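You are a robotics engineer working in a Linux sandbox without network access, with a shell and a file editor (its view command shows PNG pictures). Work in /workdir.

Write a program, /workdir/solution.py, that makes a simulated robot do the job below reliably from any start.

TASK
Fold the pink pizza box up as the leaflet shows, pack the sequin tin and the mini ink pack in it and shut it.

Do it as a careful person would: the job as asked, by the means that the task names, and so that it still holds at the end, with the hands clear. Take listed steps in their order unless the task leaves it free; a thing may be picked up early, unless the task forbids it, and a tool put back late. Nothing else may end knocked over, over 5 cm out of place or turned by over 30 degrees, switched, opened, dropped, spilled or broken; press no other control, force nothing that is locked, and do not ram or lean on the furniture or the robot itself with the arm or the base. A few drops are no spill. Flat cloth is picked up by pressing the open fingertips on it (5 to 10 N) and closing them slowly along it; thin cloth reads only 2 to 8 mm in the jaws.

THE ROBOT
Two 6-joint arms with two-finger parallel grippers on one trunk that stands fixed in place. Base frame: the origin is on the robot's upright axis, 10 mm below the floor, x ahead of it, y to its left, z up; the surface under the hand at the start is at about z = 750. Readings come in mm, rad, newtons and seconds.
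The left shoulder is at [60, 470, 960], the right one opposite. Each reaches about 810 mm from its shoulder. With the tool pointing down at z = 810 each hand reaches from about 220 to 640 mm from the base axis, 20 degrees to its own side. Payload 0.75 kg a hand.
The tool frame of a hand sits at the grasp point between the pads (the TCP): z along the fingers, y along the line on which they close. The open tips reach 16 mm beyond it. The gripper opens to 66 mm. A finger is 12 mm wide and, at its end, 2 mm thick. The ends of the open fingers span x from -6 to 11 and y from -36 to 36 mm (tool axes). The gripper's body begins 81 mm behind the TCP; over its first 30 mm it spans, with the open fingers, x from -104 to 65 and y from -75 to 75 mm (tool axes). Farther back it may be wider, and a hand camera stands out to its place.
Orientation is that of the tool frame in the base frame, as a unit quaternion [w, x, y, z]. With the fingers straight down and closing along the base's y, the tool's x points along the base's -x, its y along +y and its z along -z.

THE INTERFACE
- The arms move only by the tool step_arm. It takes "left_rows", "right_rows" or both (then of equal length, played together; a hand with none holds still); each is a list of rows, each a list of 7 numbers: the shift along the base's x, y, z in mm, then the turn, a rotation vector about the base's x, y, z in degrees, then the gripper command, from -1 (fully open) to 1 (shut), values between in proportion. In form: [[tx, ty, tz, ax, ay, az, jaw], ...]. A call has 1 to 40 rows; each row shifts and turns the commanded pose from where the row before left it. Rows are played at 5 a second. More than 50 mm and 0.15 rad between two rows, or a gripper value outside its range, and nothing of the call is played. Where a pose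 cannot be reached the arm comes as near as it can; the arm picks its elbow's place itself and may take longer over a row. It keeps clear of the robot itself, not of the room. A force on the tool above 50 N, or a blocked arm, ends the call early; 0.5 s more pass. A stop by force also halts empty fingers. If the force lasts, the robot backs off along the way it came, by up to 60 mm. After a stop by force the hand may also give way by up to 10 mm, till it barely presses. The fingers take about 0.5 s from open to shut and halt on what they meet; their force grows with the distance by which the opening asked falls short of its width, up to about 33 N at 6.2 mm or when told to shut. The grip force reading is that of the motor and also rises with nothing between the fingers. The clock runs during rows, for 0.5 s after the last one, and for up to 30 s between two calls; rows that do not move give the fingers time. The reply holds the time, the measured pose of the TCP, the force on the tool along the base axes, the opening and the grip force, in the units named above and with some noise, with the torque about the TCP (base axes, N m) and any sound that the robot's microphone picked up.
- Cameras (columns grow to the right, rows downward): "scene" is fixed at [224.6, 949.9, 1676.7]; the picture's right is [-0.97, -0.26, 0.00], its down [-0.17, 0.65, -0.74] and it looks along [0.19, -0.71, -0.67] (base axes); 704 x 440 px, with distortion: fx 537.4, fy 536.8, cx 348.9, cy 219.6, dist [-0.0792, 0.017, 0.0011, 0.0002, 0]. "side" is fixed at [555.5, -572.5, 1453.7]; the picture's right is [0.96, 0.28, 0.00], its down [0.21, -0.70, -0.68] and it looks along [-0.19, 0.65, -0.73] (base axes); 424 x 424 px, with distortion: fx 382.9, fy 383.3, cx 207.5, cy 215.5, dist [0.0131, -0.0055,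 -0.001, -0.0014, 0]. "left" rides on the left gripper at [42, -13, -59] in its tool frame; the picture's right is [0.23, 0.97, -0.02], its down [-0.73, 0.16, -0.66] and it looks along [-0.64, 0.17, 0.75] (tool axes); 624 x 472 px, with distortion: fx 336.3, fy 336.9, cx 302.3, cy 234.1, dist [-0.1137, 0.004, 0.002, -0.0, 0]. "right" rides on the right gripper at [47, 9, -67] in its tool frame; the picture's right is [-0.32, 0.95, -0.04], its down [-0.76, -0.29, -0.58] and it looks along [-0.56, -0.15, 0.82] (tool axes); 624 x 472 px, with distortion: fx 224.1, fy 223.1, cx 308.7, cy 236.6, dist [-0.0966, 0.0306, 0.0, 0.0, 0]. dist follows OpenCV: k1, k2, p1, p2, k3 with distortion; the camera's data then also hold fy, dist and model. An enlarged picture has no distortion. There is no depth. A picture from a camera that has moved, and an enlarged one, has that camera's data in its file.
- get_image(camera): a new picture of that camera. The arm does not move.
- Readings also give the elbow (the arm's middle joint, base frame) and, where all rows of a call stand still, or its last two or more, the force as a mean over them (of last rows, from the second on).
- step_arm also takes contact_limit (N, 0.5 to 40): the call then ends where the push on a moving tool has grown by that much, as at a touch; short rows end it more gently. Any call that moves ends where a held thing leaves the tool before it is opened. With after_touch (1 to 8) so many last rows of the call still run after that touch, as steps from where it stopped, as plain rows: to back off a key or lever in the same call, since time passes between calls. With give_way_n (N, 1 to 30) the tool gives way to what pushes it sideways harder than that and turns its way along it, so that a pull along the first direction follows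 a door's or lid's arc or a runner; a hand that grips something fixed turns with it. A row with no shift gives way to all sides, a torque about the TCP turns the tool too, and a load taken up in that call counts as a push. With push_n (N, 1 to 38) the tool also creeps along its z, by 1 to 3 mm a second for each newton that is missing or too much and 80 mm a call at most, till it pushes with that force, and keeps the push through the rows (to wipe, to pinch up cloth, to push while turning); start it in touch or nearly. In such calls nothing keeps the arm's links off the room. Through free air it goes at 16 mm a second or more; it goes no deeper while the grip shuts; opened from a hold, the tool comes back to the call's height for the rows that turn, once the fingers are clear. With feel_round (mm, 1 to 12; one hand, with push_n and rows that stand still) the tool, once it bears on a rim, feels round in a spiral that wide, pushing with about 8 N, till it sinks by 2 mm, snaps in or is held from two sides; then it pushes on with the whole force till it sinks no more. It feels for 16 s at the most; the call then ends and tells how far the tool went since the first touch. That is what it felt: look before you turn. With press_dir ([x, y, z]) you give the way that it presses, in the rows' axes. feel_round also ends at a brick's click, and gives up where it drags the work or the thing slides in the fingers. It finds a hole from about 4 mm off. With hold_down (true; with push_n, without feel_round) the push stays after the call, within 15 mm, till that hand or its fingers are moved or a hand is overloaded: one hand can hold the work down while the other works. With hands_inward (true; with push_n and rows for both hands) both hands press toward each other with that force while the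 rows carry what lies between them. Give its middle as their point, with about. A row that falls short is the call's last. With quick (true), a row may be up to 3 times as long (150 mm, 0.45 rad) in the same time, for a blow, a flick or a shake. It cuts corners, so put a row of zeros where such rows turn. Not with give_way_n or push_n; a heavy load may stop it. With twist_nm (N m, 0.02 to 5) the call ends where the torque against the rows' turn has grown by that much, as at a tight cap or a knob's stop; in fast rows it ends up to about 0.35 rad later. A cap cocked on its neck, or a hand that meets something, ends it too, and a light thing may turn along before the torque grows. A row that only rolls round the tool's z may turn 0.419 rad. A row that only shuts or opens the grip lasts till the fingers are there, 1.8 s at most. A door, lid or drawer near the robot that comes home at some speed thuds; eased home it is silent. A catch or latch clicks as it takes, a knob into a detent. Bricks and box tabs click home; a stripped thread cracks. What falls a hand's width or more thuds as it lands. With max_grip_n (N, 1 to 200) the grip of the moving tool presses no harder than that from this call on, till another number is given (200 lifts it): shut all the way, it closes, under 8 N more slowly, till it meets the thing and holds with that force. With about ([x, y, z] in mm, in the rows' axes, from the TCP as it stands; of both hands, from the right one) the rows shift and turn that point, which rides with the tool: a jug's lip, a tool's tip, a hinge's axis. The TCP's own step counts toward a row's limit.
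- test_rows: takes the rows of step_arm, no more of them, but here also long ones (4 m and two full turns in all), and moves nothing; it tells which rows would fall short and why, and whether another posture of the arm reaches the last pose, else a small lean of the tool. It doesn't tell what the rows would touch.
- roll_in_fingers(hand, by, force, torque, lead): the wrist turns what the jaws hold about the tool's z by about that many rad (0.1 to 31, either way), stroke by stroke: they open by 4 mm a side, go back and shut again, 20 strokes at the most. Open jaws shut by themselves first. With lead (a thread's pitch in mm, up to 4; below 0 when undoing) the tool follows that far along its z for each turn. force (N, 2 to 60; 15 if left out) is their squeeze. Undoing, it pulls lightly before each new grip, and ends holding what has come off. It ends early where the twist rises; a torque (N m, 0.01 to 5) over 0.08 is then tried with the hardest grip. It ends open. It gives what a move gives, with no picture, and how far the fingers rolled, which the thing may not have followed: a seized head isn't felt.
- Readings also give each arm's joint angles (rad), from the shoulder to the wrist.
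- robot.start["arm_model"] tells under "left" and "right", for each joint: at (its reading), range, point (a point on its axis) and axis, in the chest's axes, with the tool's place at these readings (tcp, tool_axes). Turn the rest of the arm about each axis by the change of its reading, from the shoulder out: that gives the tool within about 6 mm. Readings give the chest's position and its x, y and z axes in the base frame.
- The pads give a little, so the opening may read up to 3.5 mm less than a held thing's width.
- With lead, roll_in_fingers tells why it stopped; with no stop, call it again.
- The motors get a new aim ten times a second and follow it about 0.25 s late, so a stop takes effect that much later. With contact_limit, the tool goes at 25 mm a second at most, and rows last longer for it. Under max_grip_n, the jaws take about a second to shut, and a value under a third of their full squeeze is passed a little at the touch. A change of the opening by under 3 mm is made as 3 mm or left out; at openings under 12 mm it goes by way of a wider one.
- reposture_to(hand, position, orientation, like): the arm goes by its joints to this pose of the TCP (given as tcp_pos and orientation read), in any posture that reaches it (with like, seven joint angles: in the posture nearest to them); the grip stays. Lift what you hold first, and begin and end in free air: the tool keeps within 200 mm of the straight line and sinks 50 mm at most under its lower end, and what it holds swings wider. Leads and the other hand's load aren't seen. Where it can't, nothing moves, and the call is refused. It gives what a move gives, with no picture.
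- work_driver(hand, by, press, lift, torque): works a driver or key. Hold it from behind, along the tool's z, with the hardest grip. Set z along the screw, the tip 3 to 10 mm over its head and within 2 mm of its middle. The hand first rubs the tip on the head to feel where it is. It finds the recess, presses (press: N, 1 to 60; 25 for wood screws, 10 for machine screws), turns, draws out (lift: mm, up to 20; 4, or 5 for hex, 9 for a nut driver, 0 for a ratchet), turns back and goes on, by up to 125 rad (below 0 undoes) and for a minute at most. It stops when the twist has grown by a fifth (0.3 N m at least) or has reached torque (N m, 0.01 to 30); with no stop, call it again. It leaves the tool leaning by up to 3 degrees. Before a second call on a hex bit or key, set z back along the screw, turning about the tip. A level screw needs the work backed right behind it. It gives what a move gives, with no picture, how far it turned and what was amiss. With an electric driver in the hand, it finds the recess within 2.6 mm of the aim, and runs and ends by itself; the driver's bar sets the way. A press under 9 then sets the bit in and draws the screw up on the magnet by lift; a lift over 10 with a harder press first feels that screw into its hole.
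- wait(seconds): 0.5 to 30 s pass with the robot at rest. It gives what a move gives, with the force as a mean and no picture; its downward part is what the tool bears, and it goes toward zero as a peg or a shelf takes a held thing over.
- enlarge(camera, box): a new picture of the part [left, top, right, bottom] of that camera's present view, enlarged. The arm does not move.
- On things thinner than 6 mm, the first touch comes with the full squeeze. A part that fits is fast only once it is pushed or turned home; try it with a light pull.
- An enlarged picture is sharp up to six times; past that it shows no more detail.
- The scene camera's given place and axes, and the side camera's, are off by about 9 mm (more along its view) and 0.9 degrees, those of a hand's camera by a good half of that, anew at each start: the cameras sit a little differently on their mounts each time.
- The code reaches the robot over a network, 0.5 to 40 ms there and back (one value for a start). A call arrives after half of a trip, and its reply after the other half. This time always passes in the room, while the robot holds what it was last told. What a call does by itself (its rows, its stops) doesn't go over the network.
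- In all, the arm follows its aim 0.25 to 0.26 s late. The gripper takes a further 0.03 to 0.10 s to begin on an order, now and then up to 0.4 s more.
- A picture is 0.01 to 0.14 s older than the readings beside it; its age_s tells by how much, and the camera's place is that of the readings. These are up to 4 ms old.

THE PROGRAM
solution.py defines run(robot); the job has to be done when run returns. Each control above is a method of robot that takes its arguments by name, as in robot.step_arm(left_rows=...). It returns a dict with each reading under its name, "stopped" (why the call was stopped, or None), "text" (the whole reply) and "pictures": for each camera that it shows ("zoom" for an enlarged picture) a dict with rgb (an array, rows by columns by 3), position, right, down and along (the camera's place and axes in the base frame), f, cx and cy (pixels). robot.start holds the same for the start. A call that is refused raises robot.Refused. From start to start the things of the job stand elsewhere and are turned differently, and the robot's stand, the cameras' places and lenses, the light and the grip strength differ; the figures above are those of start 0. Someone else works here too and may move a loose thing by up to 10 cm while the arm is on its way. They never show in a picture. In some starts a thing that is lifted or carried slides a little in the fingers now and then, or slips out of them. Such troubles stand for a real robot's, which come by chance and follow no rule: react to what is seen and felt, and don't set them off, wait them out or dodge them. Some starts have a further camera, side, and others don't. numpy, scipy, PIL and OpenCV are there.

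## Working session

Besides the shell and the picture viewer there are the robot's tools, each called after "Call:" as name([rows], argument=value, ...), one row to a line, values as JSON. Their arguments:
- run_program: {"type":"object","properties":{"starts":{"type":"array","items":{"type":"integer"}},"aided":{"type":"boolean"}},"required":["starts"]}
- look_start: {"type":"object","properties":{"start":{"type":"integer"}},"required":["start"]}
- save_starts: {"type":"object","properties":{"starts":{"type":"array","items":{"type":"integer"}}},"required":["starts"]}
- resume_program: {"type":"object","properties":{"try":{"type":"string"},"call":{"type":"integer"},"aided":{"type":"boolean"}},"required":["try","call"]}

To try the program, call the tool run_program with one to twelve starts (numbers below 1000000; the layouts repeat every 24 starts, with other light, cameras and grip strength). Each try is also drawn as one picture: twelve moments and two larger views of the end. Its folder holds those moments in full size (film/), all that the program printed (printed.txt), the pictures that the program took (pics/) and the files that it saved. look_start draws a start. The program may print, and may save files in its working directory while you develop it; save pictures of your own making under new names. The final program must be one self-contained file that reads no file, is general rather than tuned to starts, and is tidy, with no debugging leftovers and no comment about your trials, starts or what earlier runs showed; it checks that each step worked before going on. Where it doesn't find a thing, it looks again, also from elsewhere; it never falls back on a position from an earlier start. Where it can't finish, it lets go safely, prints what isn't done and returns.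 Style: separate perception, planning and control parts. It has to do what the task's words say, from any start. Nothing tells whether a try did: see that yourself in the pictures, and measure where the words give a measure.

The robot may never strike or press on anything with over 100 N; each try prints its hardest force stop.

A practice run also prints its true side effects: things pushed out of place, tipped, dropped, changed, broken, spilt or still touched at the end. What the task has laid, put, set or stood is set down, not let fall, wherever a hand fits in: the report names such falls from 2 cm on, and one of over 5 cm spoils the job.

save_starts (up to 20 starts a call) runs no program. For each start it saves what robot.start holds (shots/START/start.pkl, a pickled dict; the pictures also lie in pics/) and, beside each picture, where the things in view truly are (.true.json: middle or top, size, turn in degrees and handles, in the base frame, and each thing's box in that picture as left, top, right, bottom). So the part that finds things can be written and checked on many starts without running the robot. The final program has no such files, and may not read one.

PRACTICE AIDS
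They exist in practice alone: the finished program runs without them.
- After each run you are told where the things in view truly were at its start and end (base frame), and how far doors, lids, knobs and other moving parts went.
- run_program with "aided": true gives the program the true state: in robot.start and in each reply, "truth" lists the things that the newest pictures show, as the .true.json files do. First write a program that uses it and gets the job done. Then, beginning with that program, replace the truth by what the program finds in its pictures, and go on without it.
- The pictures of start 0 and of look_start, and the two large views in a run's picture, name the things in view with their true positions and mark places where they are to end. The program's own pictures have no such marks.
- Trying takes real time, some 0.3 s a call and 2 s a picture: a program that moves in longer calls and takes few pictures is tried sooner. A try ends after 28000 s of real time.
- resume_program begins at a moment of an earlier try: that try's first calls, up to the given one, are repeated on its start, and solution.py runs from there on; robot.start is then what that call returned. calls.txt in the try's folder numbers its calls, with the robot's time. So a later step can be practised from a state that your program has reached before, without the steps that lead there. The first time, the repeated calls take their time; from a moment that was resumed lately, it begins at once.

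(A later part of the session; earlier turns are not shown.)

View /workdir/dev/a.png

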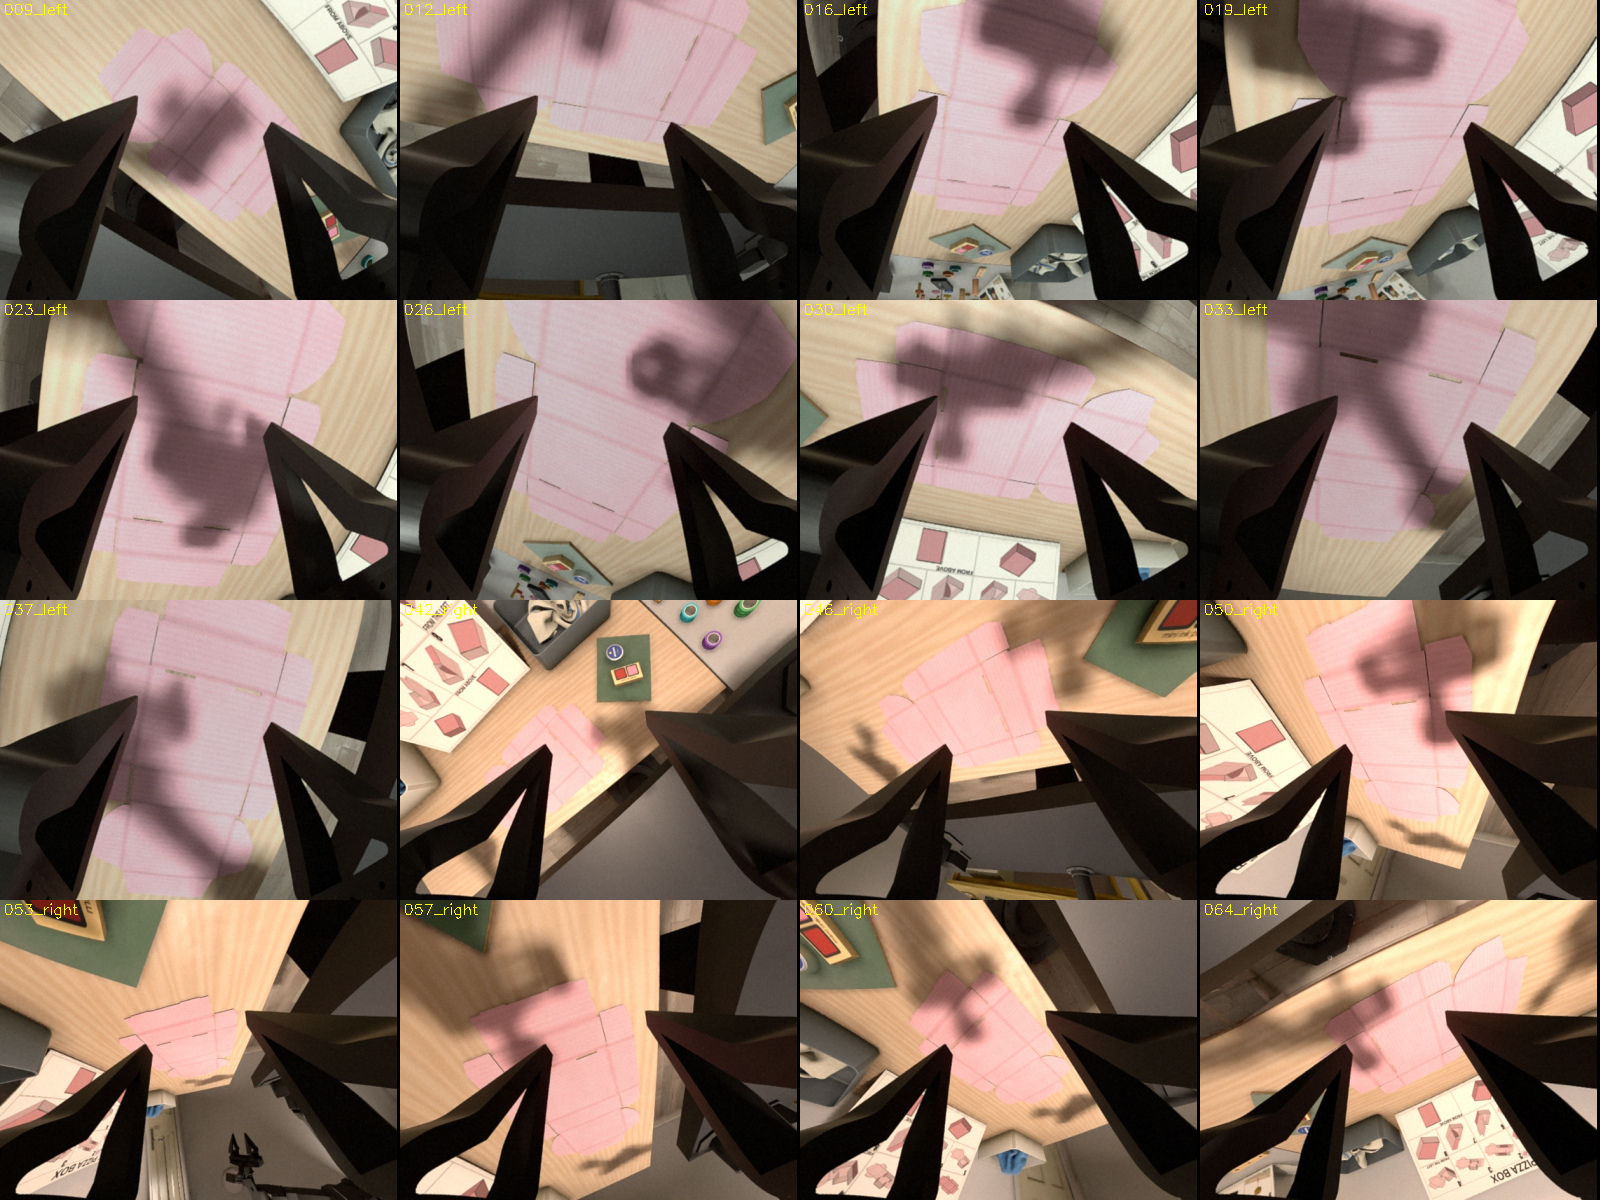

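```bash
cd /workdir && ls -la . src dev | head -120 && wc -l src/*.py
```

```text
.:
total 104
drwxr-xr-x  9 agent agent  4096 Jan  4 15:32 .
drwxr-xr-x 22 root  root   4096 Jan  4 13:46 ..
drwxr-xr-x  2 agent agent  4096 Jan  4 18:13 dev
drwxr-xr-x  3 agent agent  4096 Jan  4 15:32 old
drwxr-xr-x  2 agent agent  4096 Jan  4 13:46 pics
drwxr-xr-x 57 agent agent  4096 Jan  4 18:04 runs
drwxr-xr-x 26 agent agent  4096 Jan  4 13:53 shots
-rw-r--r--  1 agent agent 58443 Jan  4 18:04 solution.py
drwxr-xr-x  2 agent agent  4096 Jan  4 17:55 src
drwxr-xr-x  3 agent agent  4096 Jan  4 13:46 start0

dev:
total 238172
drwxr-xr-x 2 agent agent      4096 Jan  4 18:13 .
drwxr-xr-x 9 agent agent      4096 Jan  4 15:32 ..
-rw-r--r-- 1 agent agent   2911917 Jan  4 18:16 a.png
-rw-r--r-- 1 agent agent   2821689 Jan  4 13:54 b.png
-rw-r--r-- 1 agent agent      1758 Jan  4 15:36 c1.py
-rw-r--r-- 1 agent agent 238067837 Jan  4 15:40 c2.pkl
-rw-r--r-- 1 agent agent      2486 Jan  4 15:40 c2.py
-rw-r--r-- 1 agent agent      1462 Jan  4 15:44 c3.py
-rw-r--r-- 1 agent agent       491 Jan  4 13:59 common.py
-rw-r--r-- 1 agent agent      1621 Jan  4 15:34 e1.py
-rw-r--r-- 1 agent agent       944 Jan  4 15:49 e2.py
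-rw-r--r-- 1 agent agent      1263 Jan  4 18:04 e3.py
-rw-r--r-- 1 agent agent      1099 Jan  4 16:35 e4.py
-rw-r--r-- 1 agent agent      2354 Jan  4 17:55 feas.py
-rw-r--r-- 1 agent agent      2830 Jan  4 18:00 hooks.py
-rw-r--r-- 1 agent agent      1580 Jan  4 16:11 lib.py
-rw-r--r-- 1 agent agent      1064 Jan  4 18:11 looks.py
-rw-r--r-- 1 agent agent       858 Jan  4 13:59 mont.py
-rw-r--r-- 1 agent agent       550 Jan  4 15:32 t1.py
-rw-r--r-- 1 agent agent      1063 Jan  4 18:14 t2.py
-rw-r--r-- 1 agent agent      1024 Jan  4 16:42 top.py
-rw-r--r-- 1 agent agent       532 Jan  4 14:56 wr.py
-rwxr-xr-x 1 agent agent       182 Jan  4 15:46 x.sh

src:
total 76
drwxr-xr-x 2 agent agent  4096 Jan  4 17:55 .
drwxr-xr-x 9 agent agent  4096 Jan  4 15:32 ..
-rw-r--r-- 1 agent agent  9236 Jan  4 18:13 a_geometry.py
-rw-r--r-- 1 agent agent 19042 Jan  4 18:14 b_perception.py
-rw-r--r-- 1 agent agent 10249 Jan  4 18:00 c_control.py
-rw-r--r-- 1 agent agent 13394 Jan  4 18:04 d_planning.py
-rw-r--r-- 1 agent agent  6589 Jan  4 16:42 e_job.py
  264 src/a_geometry.py
  379 src/b_perception.py
  238 src/c_control.py
  271 src/d_planning.py
  153 src/e_job.py
 1305 total
```

```bash
cd /workdir && cat src/a_geometry.py
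```

```text
"""Folds the pizza box as its leaflet shows, packs the tin and the ink pack, and shuts it.

Lengths are in mm and angles in degrees, but for joint angles and rotation vectors (rad).
"""
import re

import cv2
import numpy as np
from scipy.optimize import least_squares
from scipy.spatial.transform import Rotation

# ======================================================================================
# Geometry
# ======================================================================================

X, Y, Z = np.eye(3)
LEFT, RIGHT = 'left', 'right'


def sin(degrees):
    return np.sin(np.radians(degrees))


def cos(degrees):
    return np.cos(np.radians(degrees))


def wrap(degrees, period=360):
    return (degrees + period / 2) % period - period / 2


def bearing(v):
    return np.degrees(np.arctan2(v[1], v[0]))


def unit(v):
    v = np.asarray(v, float)
    return v / np.maximum(np.linalg.norm(v, axis=-1, keepdims=True), 1e-9)


def exp(vector):
    return cv2.Rodrigues(np.asarray(vector, float))[0]


def log(R):
    return Rotation.from_matrix(R).as_rotvec()


def pose(R, p=(0, 0, 0)):
    T = np.eye(4)
    T[:3, :3], T[:3, 3] = R, p
    return T


def shift(x=0, y=0, z=0):
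    return pose(np.eye(3), (x, y, z))


def turn(axis, degrees):
    return pose(exp(np.asarray(axis) * np.radians(degrees)))


def inv(T):
    return pose(T[:3, :3].T, -T[:3, :3].T @ T[:3, 3])


def apply(T, points):
    return np.asarray(points, float) @ T[:3, :3].T + T[:3, 3]


def small_motion(six):
    return pose(exp(six[:3]), six[3:])


def difference(A, B):
    """The shift and the rotation vector, in base axes, that lead from pose A to pose B."""
    return B[:3, 3] - A[:3, 3], log(B[:3, :3] @ A[:3, :3].T)


def attitude(yaw, lean=0, toward=0):
    """Fingers down, the camera looking along `yaw`, the wrist leaning to the bearing `toward`."""
    return turn([-sin(toward), cos(toward), 0], lean) @ turn(Z, yaw) @ turn(Y, 180)


# ---- The arms. Poses of a hand are those of the point midway between its fingertips. ----

SHOULDER = {LEFT: np.array([60., 470, 960]), RIGHT: np.array([60., -470, 960])}
UPPER_ARM = np.array([59.55, 0, 300])
FOREARM, HAND_LENGTH = 300, 216
TCP_TO_TIP = shift(z=16)
JOINT_LOW = np.radians([-170, -100, -10, -172, -100, -172])
JOINT_HIGH = np.radians([170, 69, 176, 172, 124, 172])
HAND_BODY = np.array([(x, y, -97.) for x in (-15, 15) for y in (-75, 75)]
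                     + [(x, y, -97.) for x in (-104, 65) for y in (-25, 25)])
PLATFORM_FRONT, PLATFORM_TOP = 183, 848


def about_y(a):
    c, s = np.cos(a), np.sin(a)
    return np.array([[c, 0, s], [0, 1, 0], [-s, 0, c]])


def about_z(a):
    c, s = np.cos(a), np.sin(a)
    return np.array([[c, -s, 0], [s, c, 0], [0, 0, 1]])


def arm_chain(hand, q):
    """The hand's pose, and a point on each joint's axis with that axis."""
    waist = about_z(q[0])
    upper = waist @ about_y(q[1])
    fore = upper @ about_y(q[2])
    rolled = fore @ about_z(q[3])
    tool = rolled @ about_y(q[4]) @ about_z(q[5])
    shoulder = SHOULDER[hand]
    elbow = shoulder + upper @ UPPER_ARM
    wrist = elbow + FOREARM * fore[:, 2]
    points = np.array([shoulder, shoulder, elbow, wrist, wrist, wrist])
    axes = np.array([Z, waist[:, 1], waist[:, 1], fore[:, 2], rolled[:, 1], tool[:, 2]])
    return pose(tool, wrist + HAND_LENGTH * tool[:, 2]), points, axes


def forward(hand, q):
    return arm_chain(hand, q)[0]


def inverse(hand, T):
    """The joint angles for a pose of the hand, or None if it is too far away."""
    wrist = T[:3, 3] - HAND_LENGTH * T[:3, 2] - SHOULDER[hand]
    upper, crank = np.linalg.norm(UPPER_ARM), np.arctan2(UPPER_ARM[0], UPPER_ARM[2])
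    c = (wrist @ wrist - upper ** 2 - FOREARM ** 2) / (2 * upper * FOREARM)
    if abs(c) > 1:
        return None
    bend, waist = np.arccos(c), np.arctan2(wrist[1], wrist[0])
    lift = (np.arctan2(np.hypot(*wrist[:2]), wrist[2]) - crank
            - np.arctan2(FOREARM * np.sin(bend), upper + FOREARM * c))
    M = (about_z(waist) @ about_y(lift + bend + crank)).T @ T[:3, :3]
    return np.array([waist, lift, bend + crank, np.arctan2(M[1, 2], M[0, 2]),
                     np.arccos(np.clip(M[2, 2], -1, 1)), np.arctan2(M[2, 1], -M[2, 0])])


def meets_platform(T):
    body = apply(T, HAND_BODY)
    return bool(np.any((body[:, 0] < PLATFORM_FRONT) & (body[:, 2] < PLATFORM_TOP)))


def gravity_torques(hand, q):
    T, points, axes = arm_chain(hand, q)
    shoulder, elbow, wrist = points[[0, 2, 3]]
    masses = [(1, (shoulder + elbow) / 2, 0.8), (2, (elbow + wrist) / 2, 0.75),
              (5, wrist + 90 * T[:3, 2] - 12 * T[:3, 0], 0.75)]
    torques = np.zeros(6)
    for last, centre, mass in masses:
        moments = (np.cross(centre - points, -9.81e-3 * mass * Z) * axes).sum(1)
        torques[:last + 1] += moments[:last + 1]
    return torques


def read_joints(reply, hand):
    q = np.delete(np.array(reply[hand + '_joint angles']), 2)
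    return q * [-1, 1, 1, -1, 1, -1] if hand == LEFT else q


def read_tcp(reply, hand):
    w, x, y, z = reply[hand + '_orientation']
    return pose(Rotation.from_quat([x, y, z, w]).as_matrix(), reply[hand + '_tcp_pos'])


# ---- The box. Its frame lies in the middle of the base's card: x across, y toward the lid. ----

CARD = 1.6
WALL = 52.0
HALF_WIDTH, HALF_LENGTH = 81.0, 64.6
SIDES = {'left': -1, 'right': 1}


class Panel:
    """A convex piece of the flat blank. `creases` numbers the edges that are not cut."""

    def __init__(self, parent, pivot, outward, corners, creases):
        self.parent = parent
        self.hinge = shift(*pivot) @ turn(Z, outward)
        self.unhinge = inv(self.hinge)
        self.corners = np.array([(x, y, 0.) for x, y in corners])
        self.edges = np.roll(self.corners, -1, 0) - self.corners
        self.normals = unit(np.cross(self.edges, Z))
        self.normals *= np.sign(self.normals[0] @ (self.corners[0] - self.corners.mean(0)))
        self.cut = [i for i in range(len(corners)) if i not in creases]


def make_panels():
    def strip(parent, y0, half0, y1, half1, creases):
        return Panel(parent, (0, y0), 90 * np.sign(y0),
                     [(-half0, y0), (half0, y0), (half1, y1), (-half1, y1)], creases)

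    panels = {'base': strip(None, -64.6, 81, 64.6, 81, (0, 1, 2, 3)),
              'front wall': strip('base', -64.6, 82.3, -116.6, 82.3, (0, 2)),
              'wall top': strip('front wall', -116.6, 78.7, -121.4, 78.7, (0, 2)),
              'inner wall': strip('wall top', -121.4, 78.7, -171.3, 75.9, (0,)),
              'back wall': strip('base', 64.6, 81.3, 116.7, 81.3, (0, 2)),
              'lid': strip('back wall', 116.7, 77.2, 238.6, 77.2, (0, 1, 2, 3)),
              'lid flap': strip('lid', 238.6, 73.7, 282.7, 61.7, (0,))}
    for side, s in SIDES.items():
        def piece(parent, pivot, outward, corners, creases):
            return Panel(parent, (s * pivot[0], pivot[1]), outward,
                         [(s * x, y) for x, y in corners], creases)
        wall = side + ' side'
        panels[wall] = piece('base', (81, 0), 90 - 90 * s,
                             [(81, -62.3), (81, 62.3), (133, 62.3), (133, -62.3)], (0, 1, 3))
        panels[side + ' front ear'] = piece(wall, (81, -62.3), -90, [
            (83.5, -62.3), (131.7, -62.3), (131.7, -101), (122, -121.6), (83.5, -121.6)], (0,))
        panels[side + ' back ear'] = piece(wall, (81, 62.3), 90, [
            (83.5, 62.3), (131.7, 62.3), (131.7, 99.5), (122, 119), (83.5, 119)], (0,))
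        panels[side + ' lid wing'] = piece('lid', (77.2, 116.7), 90 - 90 * s, [
            (77.2, 233.8), (77.2, 121.6), (86, 123.2), (95.8, 129.2), (105.3, 139.8), (114.3, 153.8),
            (122.9, 170.8), (122.9, 216.3)], (0,))
    return panels


PANELS = make_panels()
HINGES = [name for name in PANELS if name != 'base']
CORNER_COUNTS = np.cumsum([len(panel.corners) for panel in PANELS.values()])


def hanging_on(names):
    """These panels and all that move with them."""
    found = []
    for name in HINGES:
        if name in names or PANELS[name].parent in found:
            found.append(name)
    return found


class Box:
    """Where the box is and how far each crease is folded."""

    def __init__(self, values):
        self.values = {'roll': 0., 'pitch': 0., **dict.fromkeys(HINGES, 0.), **values}
        v = self.values
        self.frame = (shift(v['x'], v['y'], v['z']) @ turn(Z, v['yaw'])
                      @ turn(X, v['pitch']) @ turn(Y, v['roll']))
        self.placed = {'base': self.frame}
        for name in HINGES:
            self.placed[name] = self.hinge(name) @ turn(Y, -v[name]) @ PANELS[name].unhinge

    def __getitem__(self, name):
        return self.values[name]

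    def but(self, changes):
        return Box({**self.values, **dict(changes)})

    def hinge(self, name):
        """The frame of a crease: x along the unfolded flap, z to the side that it folds to."""
        return self.placed[PANELS[name].parent] @ PANELS[name].hinge

    def corners(self, name):
        return apply(self.placed[name], PANELS[name].corners)

    def all_corners(self):
        return np.concatenate([self.corners(name) for name in PANELS])

    @property
    def top(self):
        return self.all_corners()[:, 2].max()
```

```bash
cd /workdir && cat src/b_perception.py
```

```text
from a_geometry import *
# ======================================================================================
# Perception
# ======================================================================================

TABLE_GUESS = 742


def sample(image, uv):
    uv = np.asarray(uv, np.float32)
    return cv2.remap(image, uv[..., 0], uv[..., 1], cv2.INTER_LINEAR, borderMode=cv2.BORDER_REPLICATE)


class View:
    """One picture with its lens and the camera's given seat on its hand or in the room."""

    def __init__(self, camera, picture, reading):
        self.camera, self.rgb = camera, picture['rgb']
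        U, _, V = np.linalg.svd(np.array([picture['right'], picture['down'], picture['along']], float).T)
        self.seat = pose(U @ V, picture['position'])
        self.joints = {hand: read_joints(reading, hand) for hand in SHOULDER}
        self.widths = {hand: reading[hand + '_grip_width'] for hand in SHOULDER}
        if camera in SHOULDER:
            self.seat = inv(read_tcp(reading, camera) @ TCP_TO_TIP) @ self.seat
        self.focal = np.array([picture['f'], picture.get('fy', picture['f'])], float)
        self.centre = np.array([picture['cx'], picture['cy']], float)
        self.dist = np.array(picture.get('dist', np.zeros(5)), float)
        self.size = np.array(self.rgb.shape[1::-1])
        smooth = cv2.GaussianBlur(self.rgb.astype(np.float32), (0, 0), 0.7)
        logs = np.log(smooth + 8)
        self.pink = logs @ np.float32([0.45, -1, 0.55])
        self.light = logs.mean(2)
        self.dark = (smooth.max(2) < 62).astype(np.uint8)
        self.robot = cv2.dilate(cv2.erode(self.dark, np.ones((7, 7))), np.ones((11, 11)))

    def project(self, T, points):
        """Pixels of points as seen from the camera pose T; far off the picture if behind it."""
        C = (np.asarray(points, float) - T[:3, 3]) @ T[:3, :3]
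        k1, k2, p1, p2, k3 = self.dist
        depth = np.maximum(C[..., 2], 1e-2)
        x, y = C[..., 0] / depth, C[..., 1] / depth
        r2 = np.minimum(x * x + y * y, 2.6)
        k = 1 + r2 * (k1 + r2 * (k2 + r2 * k3))
        a, b = np.clip(x, -2, 2), np.clip(y, -2, 2)
        u = x * k + 2 * p1 * a * b + p2 * (r2 + 2 * a * a)
        v = y * k + 2 * p2 * a * b + p1 * (r2 + 2 * b * b)
        return np.clip(np.stack([u, v], -1) * self.focal + self.centre, -2e4, 2e4)

    def rays(self, T, uv):
        K = np.array([[self.focal[0], 0, self.centre[0]], [0, self.focal[1], self.centre[1]], [0, 0, 1]])
        xy = cv2.undistortPoints(np.asarray(uv, float).reshape(-1, 1, 2), K, self.dist).reshape(-1, 2)
        return np.c_[xy, np.ones(len(xy))] @ T[:3, :3].T

    def shows(self, uv):
        """Whether pixels are in the picture and not taken by the robot's dark body."""
        inside = np.all((uv > 2) & (uv < self.size - 3), -1)
        at = np.clip(np.round(uv).astype(int), 0, self.size - 1)
        return inside & (self.robot[at[..., 1], at[..., 0]] == 0)


def edge_samples(step=4):
    """Points along the cuts and creases of the flat blank: panel number, place, direction, outward normal."""
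    rows = []
    for number, name in enumerate(HINGES, 1):
        panel = PANELS[name]
        for i in (0, *panel.cut):
            n = int(np.linalg.norm(panel.edges[i]) / step)
            for t in (np.arange(n) + 0.5) / max(n, 1):
                point = panel.corners[i] + t * panel.edges[i]
                if name == 'inner wall' and i == 2 and 28 < abs(point[0]) < 62:
                    point = point + 2 * panel.normals[i]
                rows.append((number, point, unit(panel.edges[i]), panel.normals[i]))
    return [np.array(column) for column in zip(*rows)]


EDGE_PANEL, EDGE_POINT, EDGE_ALONG, EDGE_OUT = edge_samples()


def place_points(box, panels, points):
    T = np.array([box.placed[name] for name in PANELS])[panels]
    return np.einsum('nij,nj->ni', T[:, :3, :3], points) + T[:, :3, 3]


def first_hits(box, eye, points):
    """For rays from the eye through the points: how far along (1 at the point) each meets each panel."""
    hits = np.full((len(PANELS), len(points)), np.inf)
    for number, (name, panel) in enumerate(PANELS.items()):
        T = inv(box.placed[name])
        start, rays = apply(T, eye), (points - eye) @ T[:3, :3].T
        t = -start[2] / np.where(np.abs(rays[:, 2]) < 1e-9, 1e-9, rays[:, 2])
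        met = start + rays * t[:, None]
        inside = np.all(met @ panel.normals.T <= (panel.corners * panel.normals).sum(1), 1) & (t > 0)
        hits[number, inside] = t[inside]
    return hits


class Edges:
    """The box's edges that were found in a view, within `reach` pixels of where they were expected.

    The outline shows as a drop in pinkness, an edge in front of other card as a step in brightness.
    """

    def __init__(self, view, T, box, reach, without=()):
        self.view = view
        eye = T[:3, 3]
        absent = np.isin(list(PANELS), list(without))
        facing = np.array([np.sign(apply(inv(box.placed[name]), eye)[2]) for name in PANELS])
        faces = np.array([box.placed[name][:3, 2] for name in PANELS]) * facing[:, None]
        points = EDGE_POINT + np.outer(facing[EDGE_PANEL], Z) * CARD / 2
        placed = place_points(box, EDGE_PANEL, points)
        uv = view.project(T, placed)
        along = unit(view.project(T, place_points(box, EDGE_PANEL, points + EDGE_ALONG)) - uv)
        normal = along[:, ::-1] * [1, -1]
        outward = ((view.project(T, place_points(box, EDGE_PANEL, points + EDGE_OUT)) - uv) * normal).sum(1)
        normal *= np.sign(outward)[:, None]
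        window = int(np.clip(reach / 2, 3, 8))
        hits = first_hits(box, eye, placed)
        beyond = first_hits(box, eye, eye + view.rays(T, np.clip(uv + normal * (window + 1), -50, view.size + 50)))
        hits[absent] = beyond[absent] = hits[EDGE_PANEL, np.arange(len(placed))] = np.inf
        outline = np.isinf(beyond.min(0))
        distinct = outline | ((faces[EDGE_PANEL] * faces[beyond.argmin(0)]).sum(1) < cos(30))
        keep = (hits.min(0) > 0.997) & view.shows(uv) & distinct & ~absent[EDGE_PANEL]
        uv, normal, self.expected = uv[keep], normal[keep], EDGE_PANEL[keep]
        offset, self.strength = self.search(view, uv, normal, outline[keep], reach, window)
        found = self.strength > 1
        self.panels, self.points, self.outline = self.expected[found], points[keep][found], outline[keep][found]
        self.normal, self.pixels = normal[found], (uv + normal * offset[:, None])[found]

    @staticmethod
    def search(view, uv, normal, outline, reach, window):
        if not len(uv):
            return np.zeros(0), np.zeros(0)
        steps = np.arange(-reach - window - 1, reach + window + 1.1, 0.5)
        line = uv[:, None] + normal[:, None] * steps[:, None]
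        k = 2 * window
        kernel = np.r_[np.ones(k), 0, -np.ones(k)].astype(np.float32)[None] / k
        drop = np.where(outline[:, None], cv2.filter2D(sample(view.pink, line), -1, kernel) / 0.06,
                        np.abs(cv2.filter2D(sample(view.light, line), -1, kernel)) / 0.1)
        clear = cv2.erode(view.shows(line).astype(np.uint8), np.ones((1, 2 * k + 1)))
        drop, steps = (drop * clear)[:, k:-k], steps[k:-k]
        best = drop[:, 2:-2].argmax(1) + 2
        a, b, c = (drop[np.arange(len(uv)), best + i] for i in (-2, 0, 2))
        offset = steps[best] + np.clip(0.5 * (a - c) / np.minimum(a - 2 * b + c, -1e-6), -1, 1)
        return offset, np.where(b >= np.maximum(a, c), b, 0)

    def misses(self, T, box):
        uv = self.view.project(T, place_points(box, self.panels, self.points))
        return ((uv - self.pixels) * self.normal).sum(1)


def soften(residuals, scale):
    """Residuals whose squares sum to the Cauchy loss."""
    return np.sign(residuals) * np.sqrt(np.log1p((residuals / scale) ** 2))


def solve(residuals, spread, start=None, rounds=6):
    """Gauss-Newton steps for unknowns that have a normal prior of this spread about zero."""
    spread = np.asarray(spread, float)
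    start = np.zeros(len(spread)) if start is None else start / spread
    return spread * least_squares(lambda x: np.r_[residuals(x * spread), x], start,
                                  diff_step=None, max_nfev=rounds, method='trf', x_scale=3).x


def table_grid(z, cell):
    x, y = np.meshgrid(np.arange(0, 860, cell), np.arange(-620, 800, cell), indexing='ij')
    return np.stack([x, y, np.full(x.shape, z)], -1).astype(float)


def find_blank(view, T, z, cell=4):
    """The place of the flat blank on the table that best explains the pink in a view."""
    grid = table_grid(z, cell)
    uv = view.project(T, grid)
    seen, pink = view.shows(uv).astype(np.float32), sample(view.pink, uv)
    size, best = 2 * int(330 / cell) + 1, (-np.inf, None)
    for yaw in range(-180, 180, 6):
        blank, shape = Box({'x': 0, 'y': 0, 'z': 0, 'yaw': yaw}), np.zeros((size, size), np.float32)
        for name in PANELS:
            cv2.fillConvexPoly(shape, np.round(blank.corners(name)[:, 1::-1] / cell + size // 2).astype(np.int32), 1)
        ring = cv2.dilate(shape, cv2.getStructuringElement(cv2.MORPH_ELLIPSE, (17, 17))) - shape
        (n_in, s_in), (n_out, s_out) = ([cv2.filter2D(image, -1, mask, borderType=cv2.BORDER_CONSTANT)
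                                         for image in (seen, pink * seen)] for mask in (shape, ring))
        n_in, n_out = np.maximum(n_in, 1), np.maximum(n_out, 1)
        score = (s_in / n_in - s_out / n_out) * np.sqrt(n_in * n_out / (n_in + n_out))
        if score.max() > best[0]:
            x, y, _ = grid.reshape(-1, 3)[score.argmax()]
            best = score.max(), Box({'x': x, 'y': y, 'z': z, 'yaw': yaw})
    return best[1]


def resect(view, T, box, reaches=(40, 24, 12, 6, 3)):
    """Moves the camera till the box's edges fit. Gives them, or None if too few of them fit."""
    x = np.zeros(6)
    for reach in reaches:
        edges = Edges(view, T @ small_motion(x), box, reach)
        if len(edges.pixels) < 30:
            return None
        x = solve(lambda x: soften(edges.misses(T @ small_motion(x), box), max(0.7, reach / 6)),
                  [0.06] * 3 + [15] * 3, x, 15)
    good = np.abs(edges.misses(T @ small_motion(x), box)) < 1.5
    return edges if good.sum() > max(40, 0.6 * len(edges.expected)) else None


class Calibration:
    """How far the joints' zeros, the cameras and the right shoulder are from where they are read."""

    def __init__(self, errors=None):
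        self.errors = errors or {}

    def zero_error(self, hand):
        return self.errors.get(hand + ' joints', np.zeros(6))

    def footing(self, hand):
        return small_motion(self.errors.get(hand + ' shoulder', np.zeros(6)))

    def hand(self, hand, joints):
        return self.footing(hand) @ forward(hand, joints + self.zero_error(hand))

    def seat(self, view):
        error = self.errors.get(view.camera, np.zeros(6))
        return pose(exp(error[:3]) @ view.seat[:3, :3], view.seat[:3, 3] + error[3:])

    def camera(self, view):
        if view.camera not in SHOULDER:
            return self.seat(view)
        return self.hand(view.camera, view.joints[view.camera]) @ self.seat(view)


def calibrate(all_edges, blank):
    """Finds the calibration and the blank's place with which all views of the blank agree."""
    spreads = {}
    for camera in sorted({edges.view.camera for edges in all_edges}):
        spreads[camera] = [0.01] * 3 + [8] * 3
        if camera in SHOULDER:
            spreads[camera + ' joints'] = [0.01] * 3 + [0.04] * 3
        if camera == RIGHT:
            spreads[camera + ' shoulder'] = [0.002] * 3 + [6] * 3

    def unpack(x):
        moved = blank.but({key: blank[key] + d for key, d in zip(('x', 'y', 'z', 'yaw'), x)})
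        return Calibration(dict(zip(spreads, x[4:].reshape(-1, 6)))), moved

    def residuals(x, scale):
        calibration, box = unpack(x)
        return np.concatenate([0.5 * soften(edges.misses(calibration.camera(edges.view), box), scale)
                               for edges in all_edges])

    x, spread = None, np.r_[60, 60, 15, 10, np.concatenate(list(spreads.values()))]
    for scale in (20, 4, 1):
        x = solve(lambda x: residuals(x, scale), spread, x, 12)
    return unpack(x)


class Tracker:
    """Fits the half-folded box to views from calibrated cameras. Reaches and tolerances are in mm."""

    def __init__(self, views, calibration, pink_levels, near):
        self.sights = []
        for view in views:
            T = calibration.camera(view)
            self.sights.append((view, T, view.focal[0] / np.linalg.norm(T[:3, 3] - near)))
        self.masks = [(np.clip((view.pink - pink_levels[view.camera]) / 0.04, -1, 1) * (view.robot == 0))[::4, ::4]
                      for view in views]

    def overlap(self, corners):
        """How much more pink than other things there is in the silhouette."""
        total = 0
        for (view, T, scale), mask in zip(self.sights, self.masks):
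            shape = np.zeros(mask.shape, np.uint8)
            for outline in np.split(view.project(T, corners).astype(np.int32), CORNER_COUNTS[:-1]):
                cv2.fillConvexPoly(shape, outline, 1, shift=2)
            total += mask[shape > 0].sum() / scale ** 2
        return total

    def slide(self, box):
        """Slides and turns the box onto the pink."""
        corners = apply(inv(box.frame), box.all_corners())
        moves = np.array([(x, y, a / 3) for x in (0, -1, 1) for y in (0, -1, 1) for a in (0, -1, 1)])
        place, step = np.array([box['x'], box['y'], box['yaw']]), 48
        while step > 2:
            best = np.argmax([self.overlap(apply(shift(x, y, box['z']) @ turn(Z, yaw), corners))
                              for x, y, yaw in place + step * moves])
            place, step = place + step * moves[best], step if best else step / 2
        return box.but(zip(('x', 'y', 'yaw'), place))

    def edges(self, box, reach, without):
        return [Edges(view, T, box, max(1, round(reach * scale)), without) for view, T, scale in self.sights]

    def support(self, box, without=(), tolerance=1.5):
        """For each panel: how many of its edge points should show, and how many of them do."""
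        expected = found = np.zeros(len(PANELS))
        for edges, (_, T, scale) in zip(self.edges(box, tolerance + 1, without), self.sights):
            closeness = np.exp(-0.5 * (edges.misses(T, box) / scale / tolerance) ** 2)
            expected = expected + np.bincount(edges.expected, minlength=len(PANELS))
            found = found + np.bincount(edges.panels, closeness, len(PANELS))
        return expected, found

    def evidence(self, box, without=(), tolerance=1.5):
        expected, found = self.support(box, without, tolerance)
        return found.sum() - 0.3 * expected.sum()

    def refine(self, box, spreads, reaches, without=()):
        """Adjusts the values named in `spreads` till the edges fit."""
        def changed(x):
            return box.but({key: box[key] + d for key, d in zip(spreads, x)})

        def residuals(x):
            moved = changed(x)
            return np.concatenate([soften(edges.misses(T, moved) / scale, max(0.8, reach / 4))
                                   * np.where(edges.outline, 1, 0.5) for edges, (_, T, scale) in zip(found, self.sights)])

        x = np.zeros(len(spreads))
        for reach in reaches:
            found = self.edges(changed(x), reach, without)
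            x = solve(residuals, list(spreads.values()), x)
        return changed(x)

    def scan(self, box, names, afresh):
        """Tries all angles of these creases from the base outward; afresh, without the panels still to come."""
        names = [name for name in HINGES if name in names]
        for i, name in enumerate(names):
            without = hanging_on(names[i + 1:]) if afresh else ()
            box = max((box.but({name: angle}) for angle in (box[name], *range(0, 125, 4))),
                      key=lambda bent: self.evidence(bent, without, 2) - 0.02 * abs(bent[name] - box[name]))
            box = self.refine(box, {name: 3}, (3,), without)
        return box

    def track(self, box, expected, locked):
        """The box as it is now, and the share of its edges that show.

        `expected` holds the values that the last action should have changed, `locked` the creases that cannot move.
        """
        def polish(box):
            bent = [name for name in HINGES if abs(box[name]) > 1 and name not in locked]
            return self.refine(box, {**place, **dict.fromkeys(bent, 2)}, (4, 2))

        angles = {name: expected[name] for name in HINGES if name in expected}
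        place, without = {'x': 15, 'y': 15, 'yaw': 6}, hanging_on(angles)
        starts = [box.but(expected)] + [box] * ('x' in expected)
        located = max((self.refine(start, place, (16, 8, 4, 2), without) for start in (*starts, *map(self.slide, starts))),
                      key=lambda moved: self.evidence(moved, without))
        guesses = [located.but(angles)] + [located.but({name: box[name] for name in angles})] * (len(angles) > 1)
        guesses += [self.scan(located, angles, True)] * (len(angles) > 1)
        box = max((polish(self.scan(guess, angles, False)) for guess in guesses), key=self.evidence)
        amiss = [name for name, e, f in zip(PANELS, *self.support(box)) if f < 0.4 * e - 3]
        amiss = {*amiss, *(PANELS[name].parent for name in amiss)} - {'base', *locked}
        if amiss:
            box = max((box, *(polish(self.scan(box, amiss, afresh)) for afresh in (False, True))),
                      key=lambda guess: self.evidence(guess) + 5 * (guess is box))
        expected, found = self.support(box)
        return box, found.sum() / max(expected.sum(), 150)


class Eyes:
    """Takes pictures."""

    def __init__(self, robot, rig):
        self.robot, self.rig = robot, rig
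        self.calibration = Calibration()
        self.wide = {camera: View(camera, picture, robot.start) for camera, picture in robot.start['pictures'].items()}
        self.fixed = [camera for camera in self.wide if camera not in SHOULDER]

    def view(self, camera):
        return View(camera, self.robot.get_image(camera=camera)['pictures'][camera], self.rig.reply)

    def close_up(self, camera, points, margin=45):
        """A view that is enlarged round these points."""
        wide = self.wide[camera]
        T = self.calibration.seat(wide)
        if camera in SHOULDER:
            T = self.calibration.hand(camera, self.rig.joints(camera)) @ T
        uv = wide.project(T, points)
        pad = margin * wide.focal[0] / np.linalg.norm(points.mean(0) - T[:3, 3])
        share = max(((np.ptp(uv, axis=0) + 2 * pad) / wide.size).max(), 1 / 6)
        if share > 0.75:
            return self.view(camera)
        size = wide.size * share
        corner = np.clip((uv.min(0) + uv.max(0) - size) / 2, 0, wide.size - size)
        reply = self.robot.enlarge(camera=camera, box=[int(v) for v in (*corner, *(corner + size))])
        return View(camera, reply['pictures']['zoom'], self.rig.reply)
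```

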